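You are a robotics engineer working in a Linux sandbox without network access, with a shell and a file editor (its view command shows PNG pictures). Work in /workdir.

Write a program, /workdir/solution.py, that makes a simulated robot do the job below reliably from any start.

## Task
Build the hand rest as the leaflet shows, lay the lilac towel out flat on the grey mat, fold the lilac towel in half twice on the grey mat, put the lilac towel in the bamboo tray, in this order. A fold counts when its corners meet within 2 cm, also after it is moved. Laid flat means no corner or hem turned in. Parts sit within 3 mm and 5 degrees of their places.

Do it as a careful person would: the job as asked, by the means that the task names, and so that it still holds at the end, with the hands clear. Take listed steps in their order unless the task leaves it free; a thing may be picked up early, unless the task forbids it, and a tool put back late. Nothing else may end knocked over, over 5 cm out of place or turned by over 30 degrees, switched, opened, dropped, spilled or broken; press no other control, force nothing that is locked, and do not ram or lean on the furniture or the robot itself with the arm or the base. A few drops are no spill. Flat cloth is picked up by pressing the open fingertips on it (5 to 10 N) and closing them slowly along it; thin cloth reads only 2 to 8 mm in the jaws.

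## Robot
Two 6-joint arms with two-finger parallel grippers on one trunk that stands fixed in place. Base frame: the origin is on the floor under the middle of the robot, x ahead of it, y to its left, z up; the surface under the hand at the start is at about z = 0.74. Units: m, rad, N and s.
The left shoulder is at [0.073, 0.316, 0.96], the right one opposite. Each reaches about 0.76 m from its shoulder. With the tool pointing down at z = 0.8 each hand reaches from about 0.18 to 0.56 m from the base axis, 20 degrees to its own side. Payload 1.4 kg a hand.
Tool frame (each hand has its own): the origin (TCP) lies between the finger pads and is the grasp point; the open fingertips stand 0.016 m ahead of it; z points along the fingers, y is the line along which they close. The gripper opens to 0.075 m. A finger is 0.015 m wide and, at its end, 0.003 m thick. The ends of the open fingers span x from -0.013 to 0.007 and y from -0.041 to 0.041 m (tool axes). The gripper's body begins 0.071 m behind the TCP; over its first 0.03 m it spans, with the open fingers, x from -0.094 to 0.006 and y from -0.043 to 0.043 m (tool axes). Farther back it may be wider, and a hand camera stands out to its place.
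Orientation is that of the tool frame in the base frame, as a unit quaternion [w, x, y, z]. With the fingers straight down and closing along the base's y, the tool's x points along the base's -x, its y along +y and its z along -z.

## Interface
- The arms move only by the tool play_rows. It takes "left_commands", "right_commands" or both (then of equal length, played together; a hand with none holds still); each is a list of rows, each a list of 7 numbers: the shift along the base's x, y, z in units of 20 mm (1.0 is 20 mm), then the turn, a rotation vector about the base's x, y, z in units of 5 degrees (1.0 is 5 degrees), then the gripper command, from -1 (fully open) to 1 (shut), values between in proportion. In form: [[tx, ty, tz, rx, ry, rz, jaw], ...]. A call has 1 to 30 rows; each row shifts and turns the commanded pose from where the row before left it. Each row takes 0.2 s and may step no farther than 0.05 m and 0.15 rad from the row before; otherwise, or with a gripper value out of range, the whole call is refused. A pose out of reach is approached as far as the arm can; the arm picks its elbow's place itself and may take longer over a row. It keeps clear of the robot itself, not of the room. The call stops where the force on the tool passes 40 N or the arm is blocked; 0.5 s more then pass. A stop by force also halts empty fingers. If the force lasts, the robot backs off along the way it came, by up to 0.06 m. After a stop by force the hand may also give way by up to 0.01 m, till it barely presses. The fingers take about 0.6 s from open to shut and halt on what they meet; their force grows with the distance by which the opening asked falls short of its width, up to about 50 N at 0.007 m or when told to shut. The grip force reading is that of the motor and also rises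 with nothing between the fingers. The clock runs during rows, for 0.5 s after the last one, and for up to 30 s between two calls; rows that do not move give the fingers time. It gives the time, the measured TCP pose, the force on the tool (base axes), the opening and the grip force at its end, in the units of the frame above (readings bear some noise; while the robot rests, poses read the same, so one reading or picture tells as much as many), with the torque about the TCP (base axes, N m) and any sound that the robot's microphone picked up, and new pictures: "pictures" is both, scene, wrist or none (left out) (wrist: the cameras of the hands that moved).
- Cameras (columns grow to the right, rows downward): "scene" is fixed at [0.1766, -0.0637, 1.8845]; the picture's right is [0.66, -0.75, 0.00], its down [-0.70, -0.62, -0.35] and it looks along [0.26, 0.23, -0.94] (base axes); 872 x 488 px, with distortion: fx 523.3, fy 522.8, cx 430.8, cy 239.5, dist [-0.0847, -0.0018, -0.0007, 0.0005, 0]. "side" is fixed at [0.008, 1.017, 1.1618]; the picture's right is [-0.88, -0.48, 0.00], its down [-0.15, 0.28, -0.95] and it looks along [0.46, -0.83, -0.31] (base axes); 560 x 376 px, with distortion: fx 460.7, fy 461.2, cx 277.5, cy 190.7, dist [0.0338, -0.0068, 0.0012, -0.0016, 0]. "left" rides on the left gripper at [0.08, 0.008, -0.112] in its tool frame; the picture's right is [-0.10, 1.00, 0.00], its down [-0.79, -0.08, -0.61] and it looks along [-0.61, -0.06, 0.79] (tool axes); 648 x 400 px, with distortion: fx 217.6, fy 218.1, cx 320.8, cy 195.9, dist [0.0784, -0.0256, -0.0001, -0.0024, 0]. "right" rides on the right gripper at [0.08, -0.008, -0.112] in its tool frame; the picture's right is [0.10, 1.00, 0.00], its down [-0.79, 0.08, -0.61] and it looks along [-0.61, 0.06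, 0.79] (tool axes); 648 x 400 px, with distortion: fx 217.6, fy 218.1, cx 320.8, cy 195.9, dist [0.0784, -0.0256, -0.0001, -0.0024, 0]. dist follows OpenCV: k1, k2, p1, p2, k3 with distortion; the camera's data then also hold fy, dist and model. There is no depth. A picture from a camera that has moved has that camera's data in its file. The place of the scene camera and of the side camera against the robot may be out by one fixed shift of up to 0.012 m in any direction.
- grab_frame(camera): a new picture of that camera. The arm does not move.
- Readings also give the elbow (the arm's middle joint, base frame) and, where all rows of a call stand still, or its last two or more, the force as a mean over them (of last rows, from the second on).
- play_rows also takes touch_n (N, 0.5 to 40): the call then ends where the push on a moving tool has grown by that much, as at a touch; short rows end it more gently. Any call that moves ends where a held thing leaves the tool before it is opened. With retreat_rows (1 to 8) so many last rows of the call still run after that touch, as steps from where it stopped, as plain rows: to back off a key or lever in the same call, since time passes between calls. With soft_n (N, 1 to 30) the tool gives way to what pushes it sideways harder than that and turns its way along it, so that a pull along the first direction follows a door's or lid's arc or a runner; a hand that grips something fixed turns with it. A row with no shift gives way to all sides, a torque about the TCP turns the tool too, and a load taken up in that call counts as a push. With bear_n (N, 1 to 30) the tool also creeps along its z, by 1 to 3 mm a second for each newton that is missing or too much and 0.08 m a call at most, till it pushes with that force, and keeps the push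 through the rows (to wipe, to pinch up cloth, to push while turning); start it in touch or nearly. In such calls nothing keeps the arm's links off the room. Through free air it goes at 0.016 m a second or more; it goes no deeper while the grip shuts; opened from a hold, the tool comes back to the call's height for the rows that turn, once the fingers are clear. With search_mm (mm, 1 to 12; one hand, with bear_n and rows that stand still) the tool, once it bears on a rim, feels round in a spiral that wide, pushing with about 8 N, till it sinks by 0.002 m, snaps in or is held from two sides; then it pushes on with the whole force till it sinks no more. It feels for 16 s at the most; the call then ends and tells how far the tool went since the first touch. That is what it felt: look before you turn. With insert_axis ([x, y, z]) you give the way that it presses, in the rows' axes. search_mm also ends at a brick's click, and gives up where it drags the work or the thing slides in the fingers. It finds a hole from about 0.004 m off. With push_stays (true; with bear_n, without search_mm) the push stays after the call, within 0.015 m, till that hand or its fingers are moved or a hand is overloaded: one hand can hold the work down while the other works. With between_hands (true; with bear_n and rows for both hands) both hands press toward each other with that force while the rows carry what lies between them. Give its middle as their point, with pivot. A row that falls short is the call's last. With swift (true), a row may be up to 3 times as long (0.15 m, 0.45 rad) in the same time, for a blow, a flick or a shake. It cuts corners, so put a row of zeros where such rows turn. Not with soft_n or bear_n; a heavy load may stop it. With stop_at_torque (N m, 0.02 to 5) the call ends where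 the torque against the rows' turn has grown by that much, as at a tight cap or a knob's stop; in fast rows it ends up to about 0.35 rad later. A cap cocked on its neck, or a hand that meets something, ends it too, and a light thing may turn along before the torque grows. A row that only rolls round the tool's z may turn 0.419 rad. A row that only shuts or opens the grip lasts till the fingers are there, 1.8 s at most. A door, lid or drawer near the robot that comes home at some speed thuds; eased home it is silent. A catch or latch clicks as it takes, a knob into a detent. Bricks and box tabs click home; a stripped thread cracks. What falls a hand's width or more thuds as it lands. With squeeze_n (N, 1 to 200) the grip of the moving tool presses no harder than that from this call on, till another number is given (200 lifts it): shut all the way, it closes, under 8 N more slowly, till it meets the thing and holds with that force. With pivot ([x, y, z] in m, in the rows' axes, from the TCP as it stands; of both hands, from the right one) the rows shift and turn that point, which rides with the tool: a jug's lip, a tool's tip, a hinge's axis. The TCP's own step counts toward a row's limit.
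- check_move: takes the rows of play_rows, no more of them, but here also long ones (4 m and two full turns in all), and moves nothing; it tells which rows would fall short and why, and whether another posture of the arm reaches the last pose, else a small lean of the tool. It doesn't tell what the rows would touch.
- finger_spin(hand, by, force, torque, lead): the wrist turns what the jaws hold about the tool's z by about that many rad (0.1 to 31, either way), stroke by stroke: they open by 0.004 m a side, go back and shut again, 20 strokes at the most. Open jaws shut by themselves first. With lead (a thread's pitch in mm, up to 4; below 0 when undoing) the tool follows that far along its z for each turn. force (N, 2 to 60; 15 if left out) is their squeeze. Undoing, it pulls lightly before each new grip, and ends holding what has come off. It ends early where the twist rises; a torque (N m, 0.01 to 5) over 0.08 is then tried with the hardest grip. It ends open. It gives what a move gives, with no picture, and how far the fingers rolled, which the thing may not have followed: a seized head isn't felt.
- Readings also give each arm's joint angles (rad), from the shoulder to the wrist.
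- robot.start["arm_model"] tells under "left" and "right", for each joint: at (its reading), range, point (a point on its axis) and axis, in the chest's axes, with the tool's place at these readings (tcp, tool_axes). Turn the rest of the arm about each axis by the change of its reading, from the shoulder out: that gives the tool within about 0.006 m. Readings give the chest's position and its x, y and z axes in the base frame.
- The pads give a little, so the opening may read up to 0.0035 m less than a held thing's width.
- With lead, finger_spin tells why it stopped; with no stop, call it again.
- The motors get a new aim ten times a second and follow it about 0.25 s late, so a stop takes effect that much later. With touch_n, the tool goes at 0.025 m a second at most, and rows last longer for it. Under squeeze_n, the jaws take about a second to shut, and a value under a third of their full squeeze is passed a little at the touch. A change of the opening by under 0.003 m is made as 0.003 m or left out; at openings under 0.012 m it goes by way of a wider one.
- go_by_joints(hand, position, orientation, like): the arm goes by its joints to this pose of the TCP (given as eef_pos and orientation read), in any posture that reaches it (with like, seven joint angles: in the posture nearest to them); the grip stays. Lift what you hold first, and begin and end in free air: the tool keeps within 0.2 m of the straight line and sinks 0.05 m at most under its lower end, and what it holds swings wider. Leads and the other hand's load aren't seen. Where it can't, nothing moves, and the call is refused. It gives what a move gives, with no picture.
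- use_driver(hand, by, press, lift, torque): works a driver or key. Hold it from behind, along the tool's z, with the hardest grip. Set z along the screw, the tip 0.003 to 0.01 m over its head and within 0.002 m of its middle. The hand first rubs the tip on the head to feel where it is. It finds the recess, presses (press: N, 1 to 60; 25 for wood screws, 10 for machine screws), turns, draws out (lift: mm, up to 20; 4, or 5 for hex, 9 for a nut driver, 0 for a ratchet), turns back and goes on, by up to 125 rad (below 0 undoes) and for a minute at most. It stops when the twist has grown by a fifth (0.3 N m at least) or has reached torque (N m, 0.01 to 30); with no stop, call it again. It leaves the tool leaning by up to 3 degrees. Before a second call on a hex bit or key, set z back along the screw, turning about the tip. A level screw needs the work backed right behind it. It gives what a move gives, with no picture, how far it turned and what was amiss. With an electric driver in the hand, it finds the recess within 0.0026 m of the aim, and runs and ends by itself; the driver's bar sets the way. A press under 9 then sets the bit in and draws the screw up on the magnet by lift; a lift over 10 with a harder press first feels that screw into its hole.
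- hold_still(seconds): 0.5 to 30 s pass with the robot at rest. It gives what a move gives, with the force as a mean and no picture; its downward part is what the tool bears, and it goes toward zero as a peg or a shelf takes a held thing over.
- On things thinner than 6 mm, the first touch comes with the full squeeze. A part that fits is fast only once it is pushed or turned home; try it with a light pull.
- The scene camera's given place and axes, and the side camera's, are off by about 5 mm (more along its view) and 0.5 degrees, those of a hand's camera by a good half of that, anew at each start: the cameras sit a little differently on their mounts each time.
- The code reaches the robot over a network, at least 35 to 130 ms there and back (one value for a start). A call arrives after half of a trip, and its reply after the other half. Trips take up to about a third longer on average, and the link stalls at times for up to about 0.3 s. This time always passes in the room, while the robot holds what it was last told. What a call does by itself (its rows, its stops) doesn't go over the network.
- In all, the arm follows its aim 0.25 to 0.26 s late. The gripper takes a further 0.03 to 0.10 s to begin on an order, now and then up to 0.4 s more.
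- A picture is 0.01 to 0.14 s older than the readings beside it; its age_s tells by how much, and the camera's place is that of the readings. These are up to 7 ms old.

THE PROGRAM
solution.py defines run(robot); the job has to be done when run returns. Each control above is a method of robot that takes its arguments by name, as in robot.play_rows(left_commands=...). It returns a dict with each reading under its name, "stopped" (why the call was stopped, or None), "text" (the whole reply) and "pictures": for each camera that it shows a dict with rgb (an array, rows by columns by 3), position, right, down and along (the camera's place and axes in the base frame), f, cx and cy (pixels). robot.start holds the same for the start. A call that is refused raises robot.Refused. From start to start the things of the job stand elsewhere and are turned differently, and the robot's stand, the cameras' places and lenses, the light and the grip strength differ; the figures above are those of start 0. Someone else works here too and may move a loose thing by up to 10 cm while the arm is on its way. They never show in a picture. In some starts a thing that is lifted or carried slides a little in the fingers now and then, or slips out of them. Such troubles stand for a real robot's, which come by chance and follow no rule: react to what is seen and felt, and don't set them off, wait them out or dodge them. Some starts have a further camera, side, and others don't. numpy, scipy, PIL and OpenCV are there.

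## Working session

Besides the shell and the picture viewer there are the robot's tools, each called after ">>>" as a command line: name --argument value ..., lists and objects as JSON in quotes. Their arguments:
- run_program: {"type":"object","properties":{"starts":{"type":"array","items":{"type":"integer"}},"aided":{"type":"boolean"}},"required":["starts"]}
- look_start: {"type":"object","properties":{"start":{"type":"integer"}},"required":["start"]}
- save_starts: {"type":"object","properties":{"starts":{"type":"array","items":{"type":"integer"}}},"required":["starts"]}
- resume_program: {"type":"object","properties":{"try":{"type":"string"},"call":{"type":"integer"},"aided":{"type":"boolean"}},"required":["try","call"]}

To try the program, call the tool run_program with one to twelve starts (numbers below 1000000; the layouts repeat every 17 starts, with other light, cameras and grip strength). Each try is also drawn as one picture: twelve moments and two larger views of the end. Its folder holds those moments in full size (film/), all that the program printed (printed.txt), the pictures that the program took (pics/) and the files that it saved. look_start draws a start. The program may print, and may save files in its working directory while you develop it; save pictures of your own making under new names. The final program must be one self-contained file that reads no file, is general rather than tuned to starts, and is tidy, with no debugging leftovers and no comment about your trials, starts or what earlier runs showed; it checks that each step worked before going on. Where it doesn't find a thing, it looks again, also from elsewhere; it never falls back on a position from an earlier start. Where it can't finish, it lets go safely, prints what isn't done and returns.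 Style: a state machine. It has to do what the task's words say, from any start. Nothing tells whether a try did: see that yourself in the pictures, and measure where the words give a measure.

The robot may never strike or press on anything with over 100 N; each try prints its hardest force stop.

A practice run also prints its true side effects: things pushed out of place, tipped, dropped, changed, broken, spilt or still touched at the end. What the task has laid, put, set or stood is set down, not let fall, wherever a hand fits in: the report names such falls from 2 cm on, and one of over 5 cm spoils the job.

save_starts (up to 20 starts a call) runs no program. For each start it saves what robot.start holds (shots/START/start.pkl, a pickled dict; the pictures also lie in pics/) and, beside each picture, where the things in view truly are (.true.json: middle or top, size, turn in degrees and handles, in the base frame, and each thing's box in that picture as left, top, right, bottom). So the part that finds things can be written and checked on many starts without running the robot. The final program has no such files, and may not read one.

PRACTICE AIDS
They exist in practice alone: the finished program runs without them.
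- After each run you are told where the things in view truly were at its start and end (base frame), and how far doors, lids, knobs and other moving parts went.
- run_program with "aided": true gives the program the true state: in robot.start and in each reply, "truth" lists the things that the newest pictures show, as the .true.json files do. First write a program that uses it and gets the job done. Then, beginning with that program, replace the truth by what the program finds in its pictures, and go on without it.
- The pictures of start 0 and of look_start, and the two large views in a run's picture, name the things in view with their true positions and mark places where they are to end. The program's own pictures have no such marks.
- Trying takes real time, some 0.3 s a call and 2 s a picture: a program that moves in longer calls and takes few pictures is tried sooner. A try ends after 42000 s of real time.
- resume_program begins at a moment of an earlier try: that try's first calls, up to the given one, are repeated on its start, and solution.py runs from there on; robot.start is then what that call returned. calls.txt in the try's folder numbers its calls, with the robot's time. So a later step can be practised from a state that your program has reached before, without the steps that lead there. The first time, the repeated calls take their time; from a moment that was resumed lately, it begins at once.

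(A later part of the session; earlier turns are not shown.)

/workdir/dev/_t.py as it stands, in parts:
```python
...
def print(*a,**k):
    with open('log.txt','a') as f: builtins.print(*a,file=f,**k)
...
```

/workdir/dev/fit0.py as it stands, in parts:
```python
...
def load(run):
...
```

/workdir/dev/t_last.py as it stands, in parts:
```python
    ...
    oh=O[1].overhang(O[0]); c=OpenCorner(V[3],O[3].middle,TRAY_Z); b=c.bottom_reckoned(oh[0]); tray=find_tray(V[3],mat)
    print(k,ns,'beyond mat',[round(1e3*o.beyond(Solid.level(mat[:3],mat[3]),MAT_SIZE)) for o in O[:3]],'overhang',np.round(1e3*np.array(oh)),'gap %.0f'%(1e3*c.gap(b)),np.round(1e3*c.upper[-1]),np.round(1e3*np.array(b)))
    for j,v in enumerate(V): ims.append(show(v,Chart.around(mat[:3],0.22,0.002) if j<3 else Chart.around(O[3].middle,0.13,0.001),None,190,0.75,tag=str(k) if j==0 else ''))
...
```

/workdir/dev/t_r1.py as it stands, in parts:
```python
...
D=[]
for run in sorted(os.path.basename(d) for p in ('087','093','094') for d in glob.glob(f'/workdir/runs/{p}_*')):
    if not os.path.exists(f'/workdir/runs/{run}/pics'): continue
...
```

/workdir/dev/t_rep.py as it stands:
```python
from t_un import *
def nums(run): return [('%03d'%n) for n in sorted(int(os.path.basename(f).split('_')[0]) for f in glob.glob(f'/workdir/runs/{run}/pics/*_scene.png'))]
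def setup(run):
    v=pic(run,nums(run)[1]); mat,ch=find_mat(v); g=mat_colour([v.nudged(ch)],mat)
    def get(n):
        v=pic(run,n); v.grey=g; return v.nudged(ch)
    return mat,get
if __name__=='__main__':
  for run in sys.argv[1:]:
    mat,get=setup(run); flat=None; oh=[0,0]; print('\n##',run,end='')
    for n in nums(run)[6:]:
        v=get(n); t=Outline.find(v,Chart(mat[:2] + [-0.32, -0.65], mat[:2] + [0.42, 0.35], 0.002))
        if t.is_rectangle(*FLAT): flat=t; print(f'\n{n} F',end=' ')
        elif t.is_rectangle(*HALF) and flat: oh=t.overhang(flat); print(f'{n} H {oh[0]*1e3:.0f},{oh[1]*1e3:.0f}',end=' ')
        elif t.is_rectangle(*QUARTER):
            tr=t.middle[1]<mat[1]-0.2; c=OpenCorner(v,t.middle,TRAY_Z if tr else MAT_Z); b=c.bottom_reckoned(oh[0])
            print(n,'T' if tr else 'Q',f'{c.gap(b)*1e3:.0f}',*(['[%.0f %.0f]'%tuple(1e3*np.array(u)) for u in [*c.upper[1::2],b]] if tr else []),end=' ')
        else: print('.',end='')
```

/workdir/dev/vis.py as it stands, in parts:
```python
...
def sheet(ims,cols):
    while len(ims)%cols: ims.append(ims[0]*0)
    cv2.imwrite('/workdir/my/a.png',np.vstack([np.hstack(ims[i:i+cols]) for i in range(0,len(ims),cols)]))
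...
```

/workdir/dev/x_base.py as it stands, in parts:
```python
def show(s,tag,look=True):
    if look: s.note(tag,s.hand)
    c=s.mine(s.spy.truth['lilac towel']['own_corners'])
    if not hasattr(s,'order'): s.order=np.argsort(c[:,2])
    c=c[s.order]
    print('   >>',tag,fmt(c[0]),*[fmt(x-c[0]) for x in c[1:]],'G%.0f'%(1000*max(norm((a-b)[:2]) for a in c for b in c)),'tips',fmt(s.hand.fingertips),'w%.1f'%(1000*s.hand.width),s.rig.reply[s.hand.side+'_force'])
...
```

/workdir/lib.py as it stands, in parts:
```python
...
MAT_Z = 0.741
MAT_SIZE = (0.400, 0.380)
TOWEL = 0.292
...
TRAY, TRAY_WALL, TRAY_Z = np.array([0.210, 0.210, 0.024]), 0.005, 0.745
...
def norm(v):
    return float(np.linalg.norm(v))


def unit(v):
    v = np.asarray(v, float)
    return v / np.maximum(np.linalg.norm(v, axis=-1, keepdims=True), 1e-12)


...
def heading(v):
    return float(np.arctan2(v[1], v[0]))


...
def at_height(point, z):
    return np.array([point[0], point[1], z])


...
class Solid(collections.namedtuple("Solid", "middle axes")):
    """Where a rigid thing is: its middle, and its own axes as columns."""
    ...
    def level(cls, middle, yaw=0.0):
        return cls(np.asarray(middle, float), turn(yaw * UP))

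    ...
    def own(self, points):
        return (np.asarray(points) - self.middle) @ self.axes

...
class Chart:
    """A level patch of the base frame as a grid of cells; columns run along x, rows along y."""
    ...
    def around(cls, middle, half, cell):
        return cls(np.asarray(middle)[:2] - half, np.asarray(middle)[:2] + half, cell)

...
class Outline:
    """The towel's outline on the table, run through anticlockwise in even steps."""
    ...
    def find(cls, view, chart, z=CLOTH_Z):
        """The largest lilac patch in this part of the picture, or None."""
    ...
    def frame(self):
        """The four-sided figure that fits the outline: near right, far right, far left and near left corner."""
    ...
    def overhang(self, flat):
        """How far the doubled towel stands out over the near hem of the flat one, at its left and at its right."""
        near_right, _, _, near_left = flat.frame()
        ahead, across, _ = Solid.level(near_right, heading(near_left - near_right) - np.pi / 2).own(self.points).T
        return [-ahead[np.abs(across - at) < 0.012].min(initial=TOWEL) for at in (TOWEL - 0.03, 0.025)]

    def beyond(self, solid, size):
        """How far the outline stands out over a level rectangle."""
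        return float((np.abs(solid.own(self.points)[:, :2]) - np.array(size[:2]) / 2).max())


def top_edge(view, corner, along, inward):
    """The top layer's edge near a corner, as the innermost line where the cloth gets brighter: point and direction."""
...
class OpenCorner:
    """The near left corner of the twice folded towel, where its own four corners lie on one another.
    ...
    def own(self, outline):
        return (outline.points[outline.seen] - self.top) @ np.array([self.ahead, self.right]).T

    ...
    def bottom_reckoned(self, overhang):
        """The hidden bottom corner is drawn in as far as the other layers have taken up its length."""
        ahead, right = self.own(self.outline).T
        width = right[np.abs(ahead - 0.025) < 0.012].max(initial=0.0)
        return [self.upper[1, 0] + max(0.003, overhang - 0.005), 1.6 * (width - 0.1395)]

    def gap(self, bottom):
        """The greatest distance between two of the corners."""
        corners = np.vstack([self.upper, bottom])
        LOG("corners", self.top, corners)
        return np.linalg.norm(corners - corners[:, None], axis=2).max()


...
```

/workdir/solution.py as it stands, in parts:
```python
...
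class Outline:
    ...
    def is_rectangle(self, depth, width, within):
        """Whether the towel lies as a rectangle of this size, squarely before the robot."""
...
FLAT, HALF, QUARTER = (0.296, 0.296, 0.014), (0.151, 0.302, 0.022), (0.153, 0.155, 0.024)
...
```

```bash
cd /workdir && grep -n "class OpenCorner" -A175 solution.py
```

```text
1238:class OpenCorner:
1239-    """The near left corner of the twice folded towel, where its own four corners lie on one another.
1240-
1241-    The top layer is the brightest, and lower ones show where they stand out. Places are told from the top layer's
1242-    corner, ahead and to the right."""
1243-
1244-    def __init__(self, view, middle, level):
1245-        self.level, self.outline = level, Outline.find(view, Chart.around(middle, 0.14, 0.001), level + 0.011)
1246-        near_right, _, far_left, near_left = self.outline.frame()
1247-        side, hem = unit(far_left - near_left), unit(near_right - near_left)
1248-        self.ahead, self.right = side, np.cross(side, UP)
1249-        self.top = at_height(near_left + 0.01 * (side + hem), level + 0.023)
1250-        for _ in range(3):
1251-            self.top = crossing(*top_edge(view, self.top, side, hem), *top_edge(view, self.top, hem, side))
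1252-        self.upper = np.array([[0.0, 0.0]] + [self.sharp_corner(angle) for angle in (0.25, np.pi / 4, 1.3)])
1253-
1254-    def own(self, outline):
1255-        return (outline.points[outline.seen] - self.top) @ np.array([self.ahead, self.right]).T
1256-
1257-    def outermost(self, outline, angle, reach=0.025):
1258-        own = self.own(outline)
1259-        return own[np.argmin(own @ bearing(angle)[:2] + np.maximum(own.max(1) - reach, 0.0) * 100)]
1260-
1261-    def sharp_corner(self, angle):
1262-        """The corner that stands out most against this direction, which the picture's blur has rounded off."""
1263-        return self.outermost(self.outline, angle) - 0.007 * (1 - bearing(angle)[:2]) - [0.0, 0.001]
1264-
1265-    def bottom_seen(self, view):
1266-        """The bottom layer's corner in a picture from low down before it; None if it makes no step there."""
1267-        chart = Chart.around(self.top + 0.012 * (self.ahead + self.right), 0.05, 0.0005)
1268-        low, high = (Outline.find(view, chart, self.level + height) for height in (0.003, 0.012))
1269-        if not all(outline and outline.seen.any() for outline in (low, high)):
1270-            return None
1271-        ahead, right = self.outermost(low, 0.3, 0.04) - [0.001, 0.003]
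1272-        step = right - self.outermost(high, 1.3, 0.04)[1]
1273-        return [ahead, self.upper[-1, 1] + step] if step > 0.004 else None
1274-
1275-    def bottom_reckoned(self, overhang):
1276-        """The hidden bottom corner is drawn in as far as the other layers have taken up its length."""
1277-        ahead, right = self.own(self.outline).T
1278-        width = right[np.abs(ahead - 0.025) < 0.012].max(initial=0.0)
1279-        return [self.upper[1, 0] + max(0.003, overhang - 0.005), 1.6 * (width - 0.1395)]
1280-
1281-    def gap(self, bottom):
1282-        """The greatest distance between two of the corners."""
1283-        corners = np.vstack([self.upper, bottom])
1284-        return np.linalg.norm(corners - corners[:, None], axis=2).max()
1285-
1286-
1287-def find_tray(view, mat):
1288-    """The bamboo tray, which is redder than the table round it; None if it doesn't show."""
1289-    chart = Chart(mat[:2] + [-0.22, -0.65], mat[:2] + [0.42, 0.0], 0.003)
1290-    red, blue, _ = np.moveaxis(chart.drawn(view, TABLE_Z + TRAY[2] - 0.004, tints(view))[0], 2, 0)
1291-    wood, on_mat = blue < -0.2, chart.under(flat_outline(MAT_SIZE, mat, 0.02)[0])
1292-    if not wood.any():
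1293-        return None
1294-    redder = np.where(wood, ramp(red - np.median(red[wood]), 0.015, 0.085), 0.25 * ~on_mat)
1295-    score, middle, yaw = chart.best_rectangle(redder, TRAY - 0.004, 0.018, np.radians(np.arange(-44, 46, 2)))
1296-    return Solid.level(at_height(middle, TABLE_Z + TRAY[2] / 2), yaw) if score > 0.35 else None
1297-
1298-
1299-def drop_before(mat):
1300-    """The space before the mat, where the table ends, as a box."""
1301-    return Solid.level(placed([-MAT_SIZE[0] / 2 - 0.124, 0.0, -0.05], mat), mat[3]), np.array([0.2, 2.0, 0.1])
1302-
1303-
1304-def robot_stand():
1305-    """The robot's own stand, as a box."""
1306-    return Solid.level(STAND[2] / 2 * UP), STAND * [2, 2, 1]
1307-
1308-
1309-def rim_of(tray):
1310-    """The tray's four walls as boxes."""
1311-    walls, size = [tray.spun(k * np.pi / 2) for k in range(4)], np.r_[TRAY_WALL, TRAY[1:]]
1312-    return [(Solid(wall.points((TRAY[0] - TRAY_WALL) / 2 * X), wall.axes), size) for wall in walls]
1313-
1314-
1315-# ---------------------------------------------------------------------------------------------
1316-# Moving rigid parts
1317-# ---------------------------------------------------------------------------------------------
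1318-
1319-LIFTS = (0.004, 0.012, 0.035, 0.06, 0.09, 0.12)
1320-Grip = collections.namedtuple("Grip", "cost tool opening width lifts", defaults=[LIFTS[1:]])
1321-Plan = collections.namedtuple("Plan", "cost thing grip goal lift")
1322-# Where round its seat a part is tried, in turn.
1323-NUDGES = np.vstack([np.outer([-0.001, -0.0035, 0.0], X), 0.0035 * arc(np.array([0, 2, 4, 1, 5]) * np.pi / 3),
1324-                    0.0065 * arc(np.array([3, 0, 2, 4, 1, 5]) * np.pi / 3)])
1325-
1326-
1327-def clearance(points, boxes):
1328-    """The least distance from the points to any of the boxes."""
1329-    return min([np.linalg.norm(np.maximum(np.abs(solid.own(points)) - size / 2, 0), axis=1).min()
1330-                for solid, size in boxes], default=1.0)
1331-
1332-
1333-def box_points(size):
1334-    return np.array(list(itertools.product(*[np.linspace(-s / 2, s / 2, 2 + int(s / 0.02)) for s in size])))
1335-
1336-
1337-def way_between(start, goal, lift, count=9):
1338-    """A thing's places from over its start to over its goal, all at the height of the lift."""
1339-    level = max(start.middle[2] + lift, goal.middle[2] + min(lift, 0.015))
1340-    steps = [start.toward(goal, share) for share in np.linspace(0, 1, count)]
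1341-    return [step.raised(level - step.middle[2]) for step in steps]
1342-
1343-
1344-def plan_transfer(hand, size, choices, goals, boxes):
1345-    """The cheapest way to take a thing by one of the (thing, grip) choices to one of the (cost, place) goals."""
1346-    shape = box_points(size)
1347-
1348-    def fits(tool, opening, margin):
1349-        points = tool.points(hand_shape(opening))
1350-        return hand.reaches(*tool) and points[:, 2].min() > TABLE_Z + 0.001 and clearance(points, boxes) > margin
1351-
1352-    def stands_at(place, grip, opening, margin):
1353-        return all(fits(place.raised(height).carrying(grip.tool), opening, margin) for height in (0.0, 0.05))
1354-
1355-    def passes(plan, margin):
1356-        way = way_between(plan.thing, plan.goal, plan.lift, 17)
1357-        return (stands_at(plan.goal, plan.grip, plan.grip.width + 0.016, margin)
1358-                and all(clearance(step.points(shape), boxes) > margin + 0.003 for step in way[2:-2])
1359-                and all(fits(step.carrying(plan.grip.tool), plan.grip.width, margin + 0.003) for step in way))
1360-
1361-    def failures(tool):
1362-        return sum(norm(tool.middle - other.middle) < 0.02 and norm(turn_between(tool.axes, other.axes)) < 0.17
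1363-                   for other in hand.failed_grips)
1364-
1365-    plans = []
1366-    choices = [(thing, grip._replace(cost=grip.cost + 0.25 * failures(thing.carrying(grip.tool))))
1367-               for thing, grip in choices]
1368-    for margin, penalty in ((0.01, 0.0), (0.002, 0.5)):
1369-        takes = [(thing, grip) for thing, grip in choices if stands_at(thing, grip, grip.opening, margin)]
1370-        for (thing, grip), (cost, goal) in itertools.product(takes, goals):
1371-            cost += penalty + grip.cost + 0.04 * np.arccos(np.clip(np.sum(thing.axes * goal.axes) / 2 - 0.5, -1, 1))
1372-            plans += [(Plan(cost + 4 * lift, thing, grip, goal, lift), margin) for lift in grip.lifts]
1373-    return next((plan for plan, margin in sorted(plans, key=lambda pair: pair[0].cost) if passes(plan, margin)), None)
1374-
1375-
1376-class Load:
1377-    """A part on its way in a hand; offset is where the tool is in the part's own frame."""
1378-
1379-    def __init__(self, hand, plan, name):
1380-        self.hand, self.plan, self.name, self.offset = hand, plan, name, plan.grip.tool
1381-        self.origin = plan.thing
1382-
1383-    def __enter__(self):
1384-        return self
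1385-
1386-    def __exit__(self, kind, *_):
1387-        """Whatever went wrong, a part that is still in the hand is set down where it was taken."""
1388-        if kind:
1389-            self.hand.failed_grips.append(self.plan.thing.carrying(self.plan.grip.tool))
1390-        if kind and self.hand.opening == 0.0:
1391-            with contextlib.suppress(Trouble):
1392-                self.check()
1393-                self.go([self.place.raised(0.02)] + way_between(self.origin, self.plan.goal, self.plan.lift)[::-1],
1394-                        speed=0.12)
1395-                self.lower(self.origin, 0.01)
1396-            self.release()
1397-
1398-    @property
1399-    def place(self):
1400-        return self.hand.pose.carrying(self.offset.relative(Solid.level(0 * X)))
1401-
1402-    def seen_at(self, place):
1403-        self.offset = place.relative(self.hand.pose)
1404-
1405-    def check(self):
1406-        if abs(self.hand.width - self.plan.grip.width) > 0.008:
1407-            raise Trouble("the %s is not in the hand" % self.name)
1408-
1409-    def hover(self, place, *points):
1410-        """The picture from the open hand round this place of the part, drawn back till the points show."""
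1411-        tool = place.carrying(self.offset)
1412-        behind = max([tool.own(point)[0] - 0.07 for point in points] + [0.0])
1413-        back = at_height(tool.axes[:, 0], 0.0)
```

```bash
cd /workdir/dev && ls ../runs/111_start210/pics | grep png | tail -12; cat t_un.py | head -40; ls | tr '\n' ' '; cat > t_210.py <<'EOF'
from t_rep import *
ims=[]
for k in range(206,211):
    run=f'111_start{k}'; mat,get=setup(run); ns=nums(run)[-4:]; V=[get(n) for n in ns]
    O=[Outline.find(v,Chart(mat[:2] + [-0.32, -0.65], mat[:2] + [0.42, 0.35], 0.002)) for v in V]
    oh=O[1].overhang(O[0]); c=OpenCorner(V[3],O[3].middle,TRAY_Z); b=c.bottom_reckoned(oh[0])
    print(k,ns,'beyond mat',[round(1e3*o.beyond(Solid.level(mat[:3],mat[3]),MAT_SIZE)) for o in O[:3]],'overhang',np.round(1e3*np.array(oh)),'gap %.0f'%(1e3*c.gap(b)),np.round(1e3*c.upper).tolist(),np.round(1e3*np.array(b)))
    for j,v in enumerate(V): ims.append(show(v,Chart.around(mat[:3],0.22,0.002) if j<3 else Chart.around(O[3].middle,0.13,0.001),None,250,0.75,tag=str(k) if j==0 else ''))
    f=sorted(glob.glob(f'/workdir/runs/{run}/pics/*_right.png'),key=lambda f:int(os.path.basename(f).split('_')[0]))[-1]
    im=cv2.imread(f)[...,::-1]; ims.append(np.ascontiguousarray(cv2.resize(im[60:300,200:440],(250,250))))
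sheet(ims,5)
EOF
python3 t_210.py
```

```text
237_scene.png
239_left.png
240_right.png
242_left.png
243_right.png
259_scene.png
261_right.png
263_right.png
276_scene.png
278_right.png
293_scene.png
295_right.png
from vis import *
import json
from PIL import Image
def pic(run,n,cam='scene'):
    d=json.load(open(f'/workdir/runs/{run}/pics/{n}_{cam}.json')); d['rgb']=np.array(Image.open(f'/workdir/runs/{run}/pics/{n}_{cam}.png').convert('RGB'))
    return View.of(d)
def setup(run):
    v=pic(run,sorted(os.path.basename(f)[:3] for f in glob.glob(f'/workdir/runs/{run}/pics/*_scene.png'))[1]); mat,ch=find_mat(v); g=mat_colour([v.nudged(ch)],mat)
    def get(n):
        v=pic(run,n); v.grey=g; return v.nudged(ch)
    return mat,get
if __name__=='__main__':
    mat,get=setup('087_start100'); print(mat)
    for n in ['053','076','097','123','148','153']:
        v=get(n); b=Bench(v,mat); print(n,b.foot.middle,b.cushion.middle,b.filled,[(p.middle[:2],stands(p)) for p in b.posts])
    v=get('053'); c=colours(v)
    t=tints(v,0.8)
    im=np.hstack([v.image[190:350,210:450,::-1],np.dstack([c['gold'][190:350,210:450]*255]*3),np.dstack([c['wood'][190:350,210:450]*255]*3)])
    v=get('148'); c=colours(v)
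    im2=np.hstack([v.image[190:350,210:450,::-1],np.dstack([c['gold'][190:350,210:450]*255]*3),np.dstack([c['wood'][190:350,210:450]*255]*3)])
    cv2.imwrite('/workdir/my/a.png',cv2.resize(np.vstack([im,im2]).astype(np.uint8),None,fx=2.5,fy=2.5))
__pycache__ _t.py a1.py a2.py a3.py b1.py cal_data.py callof.py cam0.py crop.py cs.py e1.py e2.py e3.py e4.py e5.py e6.py ed.py fit0.py fit1.py gap.py grip_fit.py h.py j.py k0.py lint.py m0.py mk_tr.py mkcal.py mkset.py mkval.py p.py probe.py ps.py pz.py s_a.py s_b.py s_c.py s_cu.py s_cu2.py s_f.py s_g.py s_h.py s_i.py s_k.py s_k2.py s_o.py s_p.py s_po.py s_r.py s_s.py s_t.py s_y.py sheet.py sv.sh t.py t_1.py t_15.py t_177.py t_204.py t_a.py t_b.py t_bench.py t_c.py t_cal.py t_cal2.py t_cal3.py t_cal4.py t_col.py t_cu.py t_cu2.py t_d.py t_dim.py t_dim2.py t_e.py t_e2.py t_e3.py t_f.py t_ff.py t_fl.py t_fuzz.py t_g.py t_h.py t_hp.py t_hs.py t_k.py t_l.py t_last.py t_lr.py t_lr2.py t_lr3.py t_lr4.py t_lr5.py t_lr6.py t_lr7.py t_lr8.py t_lr9.py t_m.py t_mem.py t_n.py t_o.py t_p.py t_p1.py t_plan.py t_posts.py t_posts2.py t_q.py t_q2.py t_r.py t_r1.py t_r2.py t_r3.py t_rep.py t_rep2.py t_rs.py t_tab.py t_tr.py t_tr2.py t_tr3.py t_tr4.py t_tw.py t_u.py t_un.py t_v.py t_w.py t_x.py t_y.py t_z.py t_zz.py tail.py truth.py vis.py x.py x_apex.py x_base.py x_cyc.py x_pat.py zoom.py 206 ['405', '426', '442', '459'] beyond mat [-27, -21, -16] overhang [5. 1.] gap 13 [[0.0, 0.0], [1.0, -12.0], [1.0, -13.0], [1.0, -12.0]] [ 4. -0.]
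207 ['2858', '2878', '2895', '2911'] beyond mat [-11, -12, -10] overhang [15.  7.] gap 23 [[0.0, 0.0], [-13.0, 0.0], [-10.0, -7.0], [-4.0, -10.0]] [-3. 13.]
208 ['1023', '1042', '1058', '1074'] beyond mat [-34, -34, -32] overhang [ 6. 18.] gap 19 [[0.0, 0.0], [-11.0, -8.0], [-10.0, -8.0], [-12.0, -7.0]] [-8. 11.]
209 ['230', '250', '267', '284'] beyond mat [-20, -18, -18] overhang [16.  6.] gap 17 [[0.0, 0.0], [1.0, -7.0], [2.0, -11.0], [4.0, -12.0]] [12.  3.]
210 ['237', '259', '276', '293'] beyond mat [-20, -22, -28] overhang [12. -0.] gap 13 [[0.0, 0.0], [-5.0, -12.0], [-6.0, -11.0], [-7.0, -10.0]] [  2. -11.]
```

```bash
cd /workdir/dev && grep -n "def sheet" -A10 vis.py; ls -t ../my/*.png | head -2; python3 - <<'EOF'
import cv2,glob,os,numpy as np
ims=[]
for k in (210,209,206,208):
    f=sorted(glob.glob(f'/workdir/runs/111_start{k}/pics/*_right.png'),key=lambda f:int(os.path.basename(f).split('_')[0]))[-1]
    ims.append(cv2.imread(f))
cv2.imwrite('/workdir/my/low4.png',np.vstack([np.hstack(ims[:2]),np.hstack(ims[2:])]))
EOF
grep -n "def fold_again" -B2 -A50 ../solution.py; grep -n "def overhang" -A22 ../solution.py
```

```text
19:def sheet(ims,cols):
20-    while len(ims)%cols: ims.append(ims[0]*0)
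21-    cv2.imwrite('/workdir/my/a.png',np.vstack([np.hstack(ims[i:i+cols]) for i in range(0,len(ims),cols)]))
22-def loadT(f):
23-    v,tw,mat,tmat=load(f); T=pickle.load(open(f,'rb'))[9]; mine=lambda p:placed(np.array(p)-tmat[:3],mat)
24-    P={n:Solid.level(mine(T[n]['centre']),np.radians(T[n]['yaw'])+mat[3]) for n in ('hand rest foot','wrist cushion') if n in T}
25-    P['posts']=[Solid.level(mine(t['centre'])) for t in T['posts'] if t['tilt']<20]; P['lying']=[mine(t['centre']) for t in T['posts'] if t['tilt']>=20]
26-    return v,P,mat
27-def overlay(v,pts,centre,half,W,tag=''):
28-    k=W/(2*half); c=np.array(centre).round(); M=np.array([[k,0,-k*(c[0]-half)],[0,k,-k*(c[1]-half)]])
29-    im=cv2.warpAffine(v.image[:,:,::-1],M,(W,W),flags=cv2.INTER_CUBIC).clip(0,255); g=np.log(0.45)/np.log(max(im.mean(),20)/255); im=(255*(im/255)**min(g,1)).astype(np.uint8)
../my/a.png
../my/v177.png
2164-
2165-
2166:def fold_again(rig, towel, boxes):
2167-    """Folds the right edge of the doubled towel onto its left edge, with one hand at the middle of that edge."""
2168-    near_right, far_right, far_left, near_left = towel.frame_corners()
2169-    edge, target = edge_between(near_right, far_right), edge_between(far_left, near_left)
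2170-
2171-    def plan(hand, edge, deeper=0.0):
2172-        edge = edge._replace(tip=edge.tip + 0.01 * np.cross(UP, edge.inward))
2173-        return plan_pinch(hand, edge, boxes + [robot_stand()], 0.028 + deeper, 0.005 + deeper / 3, 0.0,
2174-                          lambda pinch: 2 * abs(wrap(pinch.yaw)))
2175-
2176-    def cost(hand):
2177-        pinch, end = plan(hand, edge), target.tip + 0.03 * (target.inward + UP)
2178-        is_tight = plan(hand, edge._replace(tip=edge.tip - 0.01 * (X + edge.inward))) is None
2179-        return pinch.cost + 1.5 * abs(hand.least_tilt(end, tool_axes(0.0))) + is_tight if pinch else np.inf
2180-
2181-    hand = min(rig.hands.values(), key=cost)
2182-    target = look_at_edge(hand, target, 0.749)
2183-    for deeper in (0.0, 0.005, 0.01):
2184-        seen = look_at_edge(hand, edge, 0.749)
2185-        pinch = plan(hand, seen, deeper)
2186-        if pinch is None:
2187-            raise Trouble("the doubled towel's edge is out of reach")
2188-        pinch_up(rig, [pinch], 0.0036)
2189-        if hand.holds:
2190-            break
2191-    else:
2192-        raise Trouble("both layers of the doubled towel could not be pinched")
2193-    along, spin = np.cross(UP, target.inward), wrap(heading(-target.inward) - heading(pinch.inward))
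2194-    short = 0.016 + 7 * (np.clip(hand.width, 0.0038, 0.005) - 0.0042)
2195-    end = target.tip + short * target.inward + ((hand.fingertips - seen.tip) @ along + 0.003) * along
2196-    end = at_height(end, MAT_Z + 0.025)
2197-    end -= 0.023 * at_height(hand.route([end], [tool_axes(pinch.yaw + spin)])[0].axes[:, 2], 0.0)
2198-    points = arch(hand.fingertips - 0.01 * UP, end, 0.08)
2199-    carry(rig, {hand: (points, [tool_axes(pinch.yaw + spin * share, pinch.tilt * (1 - share))
2200-                                for share in np.linspace(0, 1, len(points))])}, speed=0.12)
2201-    let_go(rig, {hand: -target.inward})
2202-
2203-
2204-def take_closed_corner(hand, towel, boxes):
2205-    """Pinches the corner of the folded towel where both folds meet, which holds every layer."""
2206-    corner = towel.frame_corners()[1]._replace(score=0.0)
2207-    for depth, least in ((0.028, 0.0036), (0.034, 0.0036), (0.040, 0.002)):
2208-        pinch = plan_pinch(hand, corner, boxes, depth, 0.012, 0.45)
2209-        if pinch:
2210-            stand_over(hand.rig, {hand: (pinch.point, pinch.yaw)})
2211-            pinch = plan_pinch(hand, close_look(hand, corner, 0.756), boxes, depth, 0.012, 0.45)
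2212-        if pinch:
2213-            pinch_up(hand.rig, [pinch], least)
2214-        if hand.holds:
2215-            return pinch
2216-    raise Trouble("the folded towel's closed corner could not be pinched")
1214:    def overhang(self, flat):
1215-        """How far the doubled towel stands out over the near hem of the flat one, at its left and at its right."""
1216-        near_right, _, _, near_left = flat.frame()
1217-        ahead, across, _ = Solid.level(near_right, heading(near_left - near_right) - np.pi / 2).own(self.points).T
1218-        return [-ahead[np.abs(across - at) < 0.012].min(initial=TOWEL) for at in (TOWEL - 0.03, 0.025)]
1219-
1220-    def beyond(self, solid, size):
1221-        """How far the outline stands out over a level rectangle."""
1222-        return float((np.abs(solid.own(self.points)[:, :2]) - np.array(size[:2]) / 2).max())
1223-
1224-
1225-def top_edge(view, corner, along, inward):
1226-    """The top layer's edge near a corner, as the innermost line where the cloth gets brighter: point and direction."""
1227-    runs, depths, slopes = np.arange(0.004, 0.056, 0.002), np.arange(-0.012, 0.04, 0.001), np.linspace(-0.3, 0.3, 21)
1228-    points = corner + runs[:, None] * along + (depths[:, None, None] + slopes[:, None] * runs)[..., None] * inward
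1229-    blue = np.log(blur(view.image[..., 2], 0.5) + 5)
1230-    inside, outside = (sample(blue, view.pixels(points + side * inward)) for side in (0.0015, -0.0015))
1231-    scores = np.clip(inside - outside, -0.08, 0.16).mean(2)
1232-    best = scores.max(1)
1233-    peaks = np.flatnonzero((best == ndimage.maximum_filter1d(best, 5)) & (best > 0.04))
1234-    peak = peaks[-1] if len(peaks) else best.argmax()
1235-    return corner + depths[peak] * inward, unit(along + slopes[scores[peak].argmax()] * inward)
1236-
```

View /workdir/my/a.png

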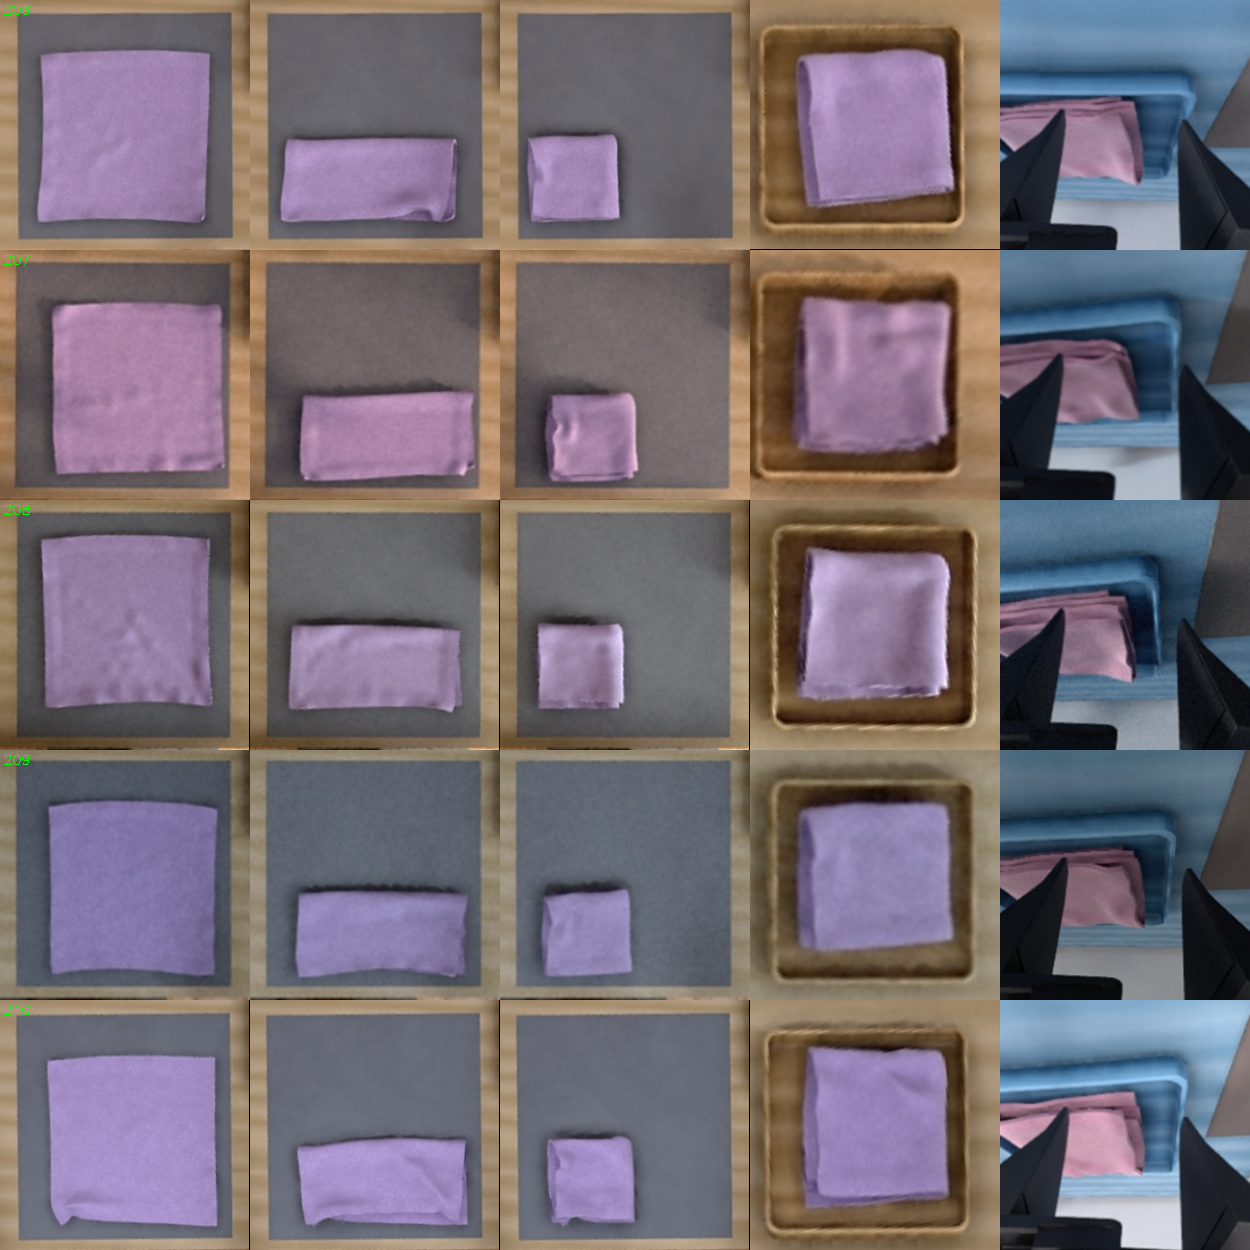

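View /workdir/my/low4.png

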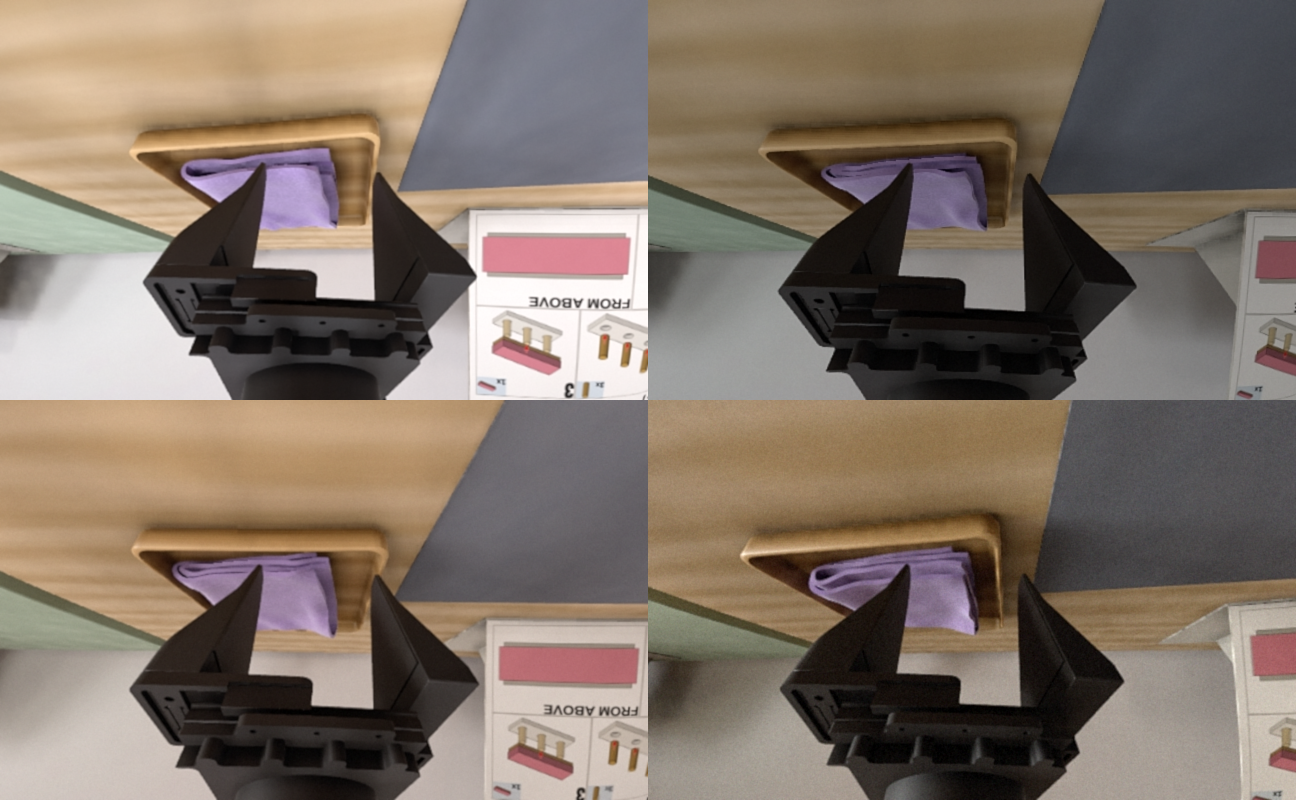

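```bash
cd /workdir/dev && sed -n 1150,1213p ../solution.py; sed -n 1,19p vis.py; cat > t_short.py <<'EOF'
from t_rep import *
import pickle,multiprocessing as mp
def one(run):
    cv2.setNumThreads(1)
    try:
        mat,get=setup(run); ns=nums(run)[-4:-2]; V=[get(n) for n in ns]
        O=[Outline.find(v,Chart(mat[:2] + [-0.32, -0.65], mat[:2] + [0.42, 0.35], 0.002)) for v in V]
        if O[0].is_rectangle(*FLAT) and O[1].is_rectangle(*HALF): return run,mat,V,O
    except Exception as e: print(run,e)
if __name__=='__main__':
    runs=[os.path.basename(d) for p in ('107','108','109','111') for d in sorted(glob.glob(f'/workdir/runs/{p}_*'))]
    R=[r for r in mp.Pool(2).map(one,runs) if r]
    pickle.dump(R,open('/tmp/half.pkl','wb')); print(len(R))
EOF
time OMP_NUM_THREADS=1 timeout 200 python3 t_short.py; ls ../runs/108_start185; grep -l "0\.76" *.py ../my/*.txt ../my/*.json 2>/dev/null | head -20
```

```text
    def outermost(self, inward, near=None):
        """The place of the outline that stands out farthest against this direction, as a blunt corner."""
        away = 0.0 if near is None else np.linalg.norm(self.points - near, axis=1) > 0.03
        index = np.argmin(self.points @ inward + away)
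        return Corner(self.points[index], inward, np.pi, 0.08, index)

    def tips(self):
        """The corners, and the blunt places that stand out between them."""
        tips = self.corners()
        for blunt in (self.outermost(bearing(angle)) for angle in np.arange(0, 2 * np.pi, np.pi / 8)):
            if all(norm(blunt.tip - other.tip) > 0.04 for other in tips):
                ahead, behind = self.points[(blunt.place + np.array([15, -15])) % len(self.points)]
                tips.append(blunt._replace(inward=np.cross(UP, unit(ahead - behind))))
        return tips

    def between(self, first, second):
        """The length of the outline from one corner on to another."""
        return (second.place - first.place) % len(self.points) * self.STEP

    def frame(self):
        """The four-sided figure that fits the outline: near right, far right, far left and near left corner."""
        box = cv2.boxPoints(cv2.minAreaRect(self.points[:, :2].astype(np.float32)))
        box = np.array(sorted((at_height(point, self.middle[2]) for point in box),
                              key=lambda point: heading(point - at_height(box.mean(0), 0))))
        sides = []
        for start, end in zip(box, np.roll(box, -1, 0)):
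            local = Solid.level((start + end) / 2, heading(end - start))
            along, inward, _ = local.own(self.points).T
            near = (np.abs(along) < 0.4 * norm(end - start)) & (inward < 0.03)
            slope, offset = np.polyfit(along[near], inward[near], 1) if near.sum() > 15 else (0.0, 0.0)
            sides.append((local.points(offset * Y), local.axes @ unit([1.0, slope, 0.0])))
        return np.array([crossing(*sides[k - 1], *sides[k]) for k in range(4)])

    def is_rectangle(self, depth, width, within):
        """Whether the towel lies as a rectangle of this size, squarely before the robot."""
        frame = self.frame()
        sides = np.linalg.norm(frame - np.roll(frame, -1, 0), axis=1)
        strays = [abs(cv2.pointPolygonTest(frame[:, :2].astype(np.float32), point[:2].tolist(), True))
                  for point in self.points]
        return (np.all(np.abs(sides - [depth, width] * 2) < within) and max(strays) < within
                and abs(heading(frame[1] + frame[2] - frame[0] - frame[3])) < 0.25)

    def frame_corners(self):
        frame = self.frame()
        return [Corner(point, unit(unit(before - point) + unit(after - point)), np.pi / 2, 1.0, 0)
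                for before, point, after in zip(np.roll(frame, 1, 0), frame, np.roll(frame, -1, 0))]

    def edge_near(self, edge, length):
        """The middle of the straight edge of this length that lies about there; None if there is none."""
        local = Solid.level(edge.tip, heading(edge.inward))
        inward, along, _ = local.own(self.points[self.seen]).T
        side = (np.abs(along) < 0.35 * length) & (np.abs(inward) < 0.025)
        if side.sum() < 20:
            return None
        slope, offset = np.polyfit(along[side], inward[side], 1)
        ends = [along[(np.abs(inward - offset - 0.028) < 0.016) & (np.abs(along - end) < 0.03)]
                for end in (length / 2, -length / 2)]
        if min(map(len, ends)) < 5:
            return None
        middle = np.mean([np.median(end) for end in ends])
        return edge._replace(tip=local.points([offset + slope * middle, middle, 0.0]),
                             inward=local.axes @ unit([1.0, -slope, 0.0]))

import sys; sys.path.insert(0,'/workdir')
from lib import *
import pickle,glob,os
np.set_printoptions(precision=3,suppress=True,linewidth=200)
def load(f):
    t=pickle.load(open(f,'rb')); img,pos,ax,lens,hid,tw,mat,tmat=t[:8]
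    v=View(img.astype(np.float32),pos,ax,lens,np.unpackbits(hid)[:img.shape[0]*img.shape[1]].reshape(img.shape[:2])>0,t[8] if len(t)>8 else None)
    return v,tw,mat,tmat
def show(v,ch,o,W,z=0.745,marks=(),tag=''):
    d,sh=ch.drawn(v,z); d[~sh]*=0.4; k=W/max(ch.shape)
    g=np.log(0.45)/np.log(d.mean()/255); im=cv2.resize((255*(d/255)**min(g,1)).astype(np.uint8)[:,:,::-1].transpose(1,0,2)[::-1,::-1].copy(),None,fx=k,fy=k)
    P=lambda p:tuple(int(round(x)) for x in ((np.array(ch.shape)-0.5-ch.cells(p)[::-1])*k-0.5))
    if o:
        for p in o.points[::2]: cv2.circle(im,P(p),0,(0,255,255),1)
        for c in o.corners():
            cv2.line(im,P(c.tip),P(c.tip+0.02*c.inward),(0,0,255),1); cv2.putText(im,f'{c.score*100:.0f}',P(c.tip-0.012*c.inward),0,0.45,(0,0,255),1)
    for p in marks: cv2.circle(im,P(p),4,(0,255,0),1)
    out=np.zeros((W,W,3),np.uint8); out[:im.shape[0],:im.shape[1]]=im[:W,:W]; cv2.putText(out,tag,(3,14),0,0.45,(0,255,0),1); return out
def sheet(ims,cols):
38
calls.txt
film
film.png
pics
printed.txt
solution.py
a2.py
t_177.py
t_z.py
../my/ends_107.txt
../my/ends_108.txt
../my/ends_109.txt
real	0m9.672s
user	0m14.478s
sys	0m2.333s
```

```bash
cd /workdir/dev && cat > ../my/ends_111.txt <<'EOF'
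206 [[0.6, -0.336, 0.748], [0.599, -0.324, 0.755], [0.601, -0.324, 0.76], [0.599, -0.337, 0.765]]
207 [[0.61, -0.186, 0.748], [0.605, -0.177, 0.765], [0.611, -0.169, 0.766], [0.606, -0.171, 0.76]]
208 [[0.519, -0.26, 0.766], [0.504, -0.267, 0.748], [0.506, -0.253, 0.754], [0.507, -0.259, 0.763]]
209 [[0.561, -0.256, 0.761], [0.557, -0.268, 0.77], [0.561, -0.269, 0.748], [0.559, -0.259, 0.754]]
210 [[0.577, -0.218, 0.761], [0.56, -0.229, 0.767], [0.554, -0.217, 0.752], [0.569, -0.215, 0.755]]
EOF
head -2 ../my/ends_107.txt; cat > t_short2.py <<'EOF'
from t_rep import *
R=pickle.load(open('/tmp/half.pkl','rb')); E={}
for f in glob.glob('../my/ends_*.txt'):
    for l in open(f):
        k,c=l.split(' ',1); E[k]=np.array(json.loads(c))
ims=[]
for run,mat,V,O in R:
    k=run.split('start')[1]; c=E[k]; c=c[np.argsort(-c[:,2])]; d=c[:,None]-c
    half=O[1]; nr,fr,fl,nl=half.frame(); v=V[1]; out=[]; marks=[]
    for near,far,other in ((nl,fl,nr),(nr,fr,nl)):
        inward=unit(far-near); p0=at_height(near,MAT_Z+0.008)
        p,_=top_edge(v,p0,unit(other-near),inward); out.append((p-p0)@inward); marks.append(p)
    f=O[0].frame(); ahead,across,_=Solid.level(f[0],heading(f[3]-f[0])-np.pi/2).own(half.points).T
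    depth=[ahead[np.abs(across-at)<0.012].max() for at in (TOWEL-0.04,0.04)]
    print(k,'G %2.0f'%(1e3*np.linalg.norm(d[...,:2],axis=2).max()),'true short L,R %3.0f %3.0f'%(1e3*(c[2,0]-c[3,0]),1e3*(c[1,0]-c[0,0])),'| edge %3.0f %3.0f'%tuple(1e3*np.array(out)),'| depth %3.0f %3.0f'%tuple(1e3*np.array(depth)),'| sides %3.0f %3.0f'%(1e3*norm(fl-nl),1e3*norm(fr-nr)),'| overhang %3.0f %3.0f'%tuple(1e3*np.array(half.overhang(O[0]))))
    ims.append(show(v,Chart.around(half.middle,0.165,0.001),None,300,0.749,marks=marks,tag='')[130:240]); cv2.putText(ims[-1],k,(3,14),0,0.45,(0,255,0),1)
sheet(ims,5)
EOF
python3 t_short2.py
```

```text
172 [[0.615, -0.306, 0.754], [0.62, -0.296, 0.763], [0.628, -0.311, 0.766], [0.62, -0.31, 0.748]]
173 [[0.616, -0.166, 0.763], [0.626, -0.165, 0.751], [0.632, -0.16, 0.753], [0.621, -0.151, 0.749]]
172 G 17 true short L,R  -5  -8 | edge  -6   6 | depth 145 136 | sides 148 147 | overhang   6  16
173 G 17 true short L,R   5  16 | edge   8  -2 | depth 147 148 | sides 146 151 | overhang   2   5
174 G 15 true short L,R   7  -5 | edge  -5  13 | depth 142 142 | sides 144 147 | overhang   5   8
175 G 13 true short L,R   0   1 | edge   6   9 | depth 141 141 | sides 143 146 | overhang   9  10
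176 G 16 true short L,R   4   4 | edge   2  -8 | depth 145 140 | sides 150 141 | overhang   4   9
177 G 27 true short L,R   2  14 | edge -11  25 | depth 139 147 | sides 140 150 | overhang  10   7
178 G 18 true short L,R  -2   0 | edge  -2  20 | depth 138 143 | sides 150 142 | overhang  15   6
179 G 15 true short L,R   7  -1 | edge   0  15 | depth 146 144 | sides 147 148 | overhang   2   9
180 G 26 true short L,R  -9   4 | edge  13   7 | depth 134 132 | sides 133 146 | overhang   8  21
181 G 17 true short L,R -14   2 | edge   9  23 | depth 134 135 | sides 145 147 | overhang  12  18
182 G 13 true short L,R  -1   1 | edge  12  -3 | depth 140 146 | sides 144 147 | overhang   7   5
183 G 12 true short L,R   4  -2 | edge  -4  -1 | depth 148 143 | sides 149 147 | overhang   4   9
184 G 18 true short L,R   0   1 | edge  -5  -8 | depth 137 144 | sides 145 145 | overhang  12   9
185 G 25 true short L,R  -4  -2 | edge   0  13 | depth 138 133 | sides 153 147 | overhang  16  16
186 G 17 true short L,R   5   1 | edge  10  -7 | depth 138 145 | sides 142 146 | overhang  13   5
187 G 15 true short L,R  -2   0 | edge   8  14 | depth 134 142 | sides 142 144 | overhang  16   4
188 G 19 true short L,R  10   6 | edge   1  -7 | depth 146 140 | sides 149 142 | overhang   5   7
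189 G 16 true short L,R   7   4 | edge  22  13 | depth 144 148 | sides 148 149 | overhang   5   3
190 G 18 true short L,R  -2   8 | edge -10  -5 | depth 136 140 | sides 138 138 | overhang   9   4
191 G 15 true short L,R   1   0 | edge  -5  -4 | depth 135 141 | sides 141 143 | overhang  10   8
192 G 15 true short L,R   5   5 | edge -12   9 | depth 139 149 | sides 140 152 | overhang  14   3
193 G 14 true short L,R   1   1 | edge  -2  -5 | depth 144 146 | sides 145 146 | overhang   7   7
194 G 15 true short L,R   3   4 | edge  -1  -4 | depth 147 144 | sides 150 144 | overhang   3   6
195 G 11 true short L,R   1   3 | edge  -8  -4 | depth 140 148 | sides 140 150 | overhang   8   2
196 G 17 true short L,R   9  -2 | edge  15  11 | depth 143 145 | sides 143 148 | overhang   8   4
197 G  9 true short L,R   1   0 | edge   2  14 | depth 136 146 | sides 140 149 | overhang  13   6
198 G 11 true short L,R   5   1 | edge   0   7 | depth 148 143 | sides 151 145 | overhang   4  10
199 G 11 true short L,R   3  -7 | edge   7  17 | depth 139 140 | sides 144 140 | overhang  11   7
200 G 12 true short L,R   0   0 | edge -10  -4 | depth 143 144 | sides 144 147 | overhang  10  10
201 G 12 true short L,R   3   0 | edge  -2   1 | depth 145 148 | sides 146 149 | overhang   4   3
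202 G 17 true short L,R  -3   5 | edge   2  -1 | depth 141 143 | sides 144 145 | overhang   3   3
203 G 16 true short L,R   3  -6 | edge   4  18 | depth 138 137 | sides 148 141 | overhang  10   8
205 G 17 true short L,R   2  -4 | edge  14   3 | depth 131 137 | sides 145 144 | overhang  15   9
206 G 13 true short L,R  -1   2 | edge  15  26 | depth 141 147 | sides 143 146 | overhang   5   1
207 G 17 true short L,R  -4  -6 | edge   9  17 | depth 137 142 | sides 152 148 | overhang  15   7
208 G 17 true short L,R   2 -12 | edge   3   0 | depth 142 132 | sides 150 142 | overhang   6  18
209 G 13 true short L,R  -2   4 | edge  -8  14 | depth 138 142 | sides 143 140 | overhang  16   6
210 G 23 true short L,R  15  17 | edge  15  24 | depth 135 153 | sides 135 158 | overhang  12  -0
```

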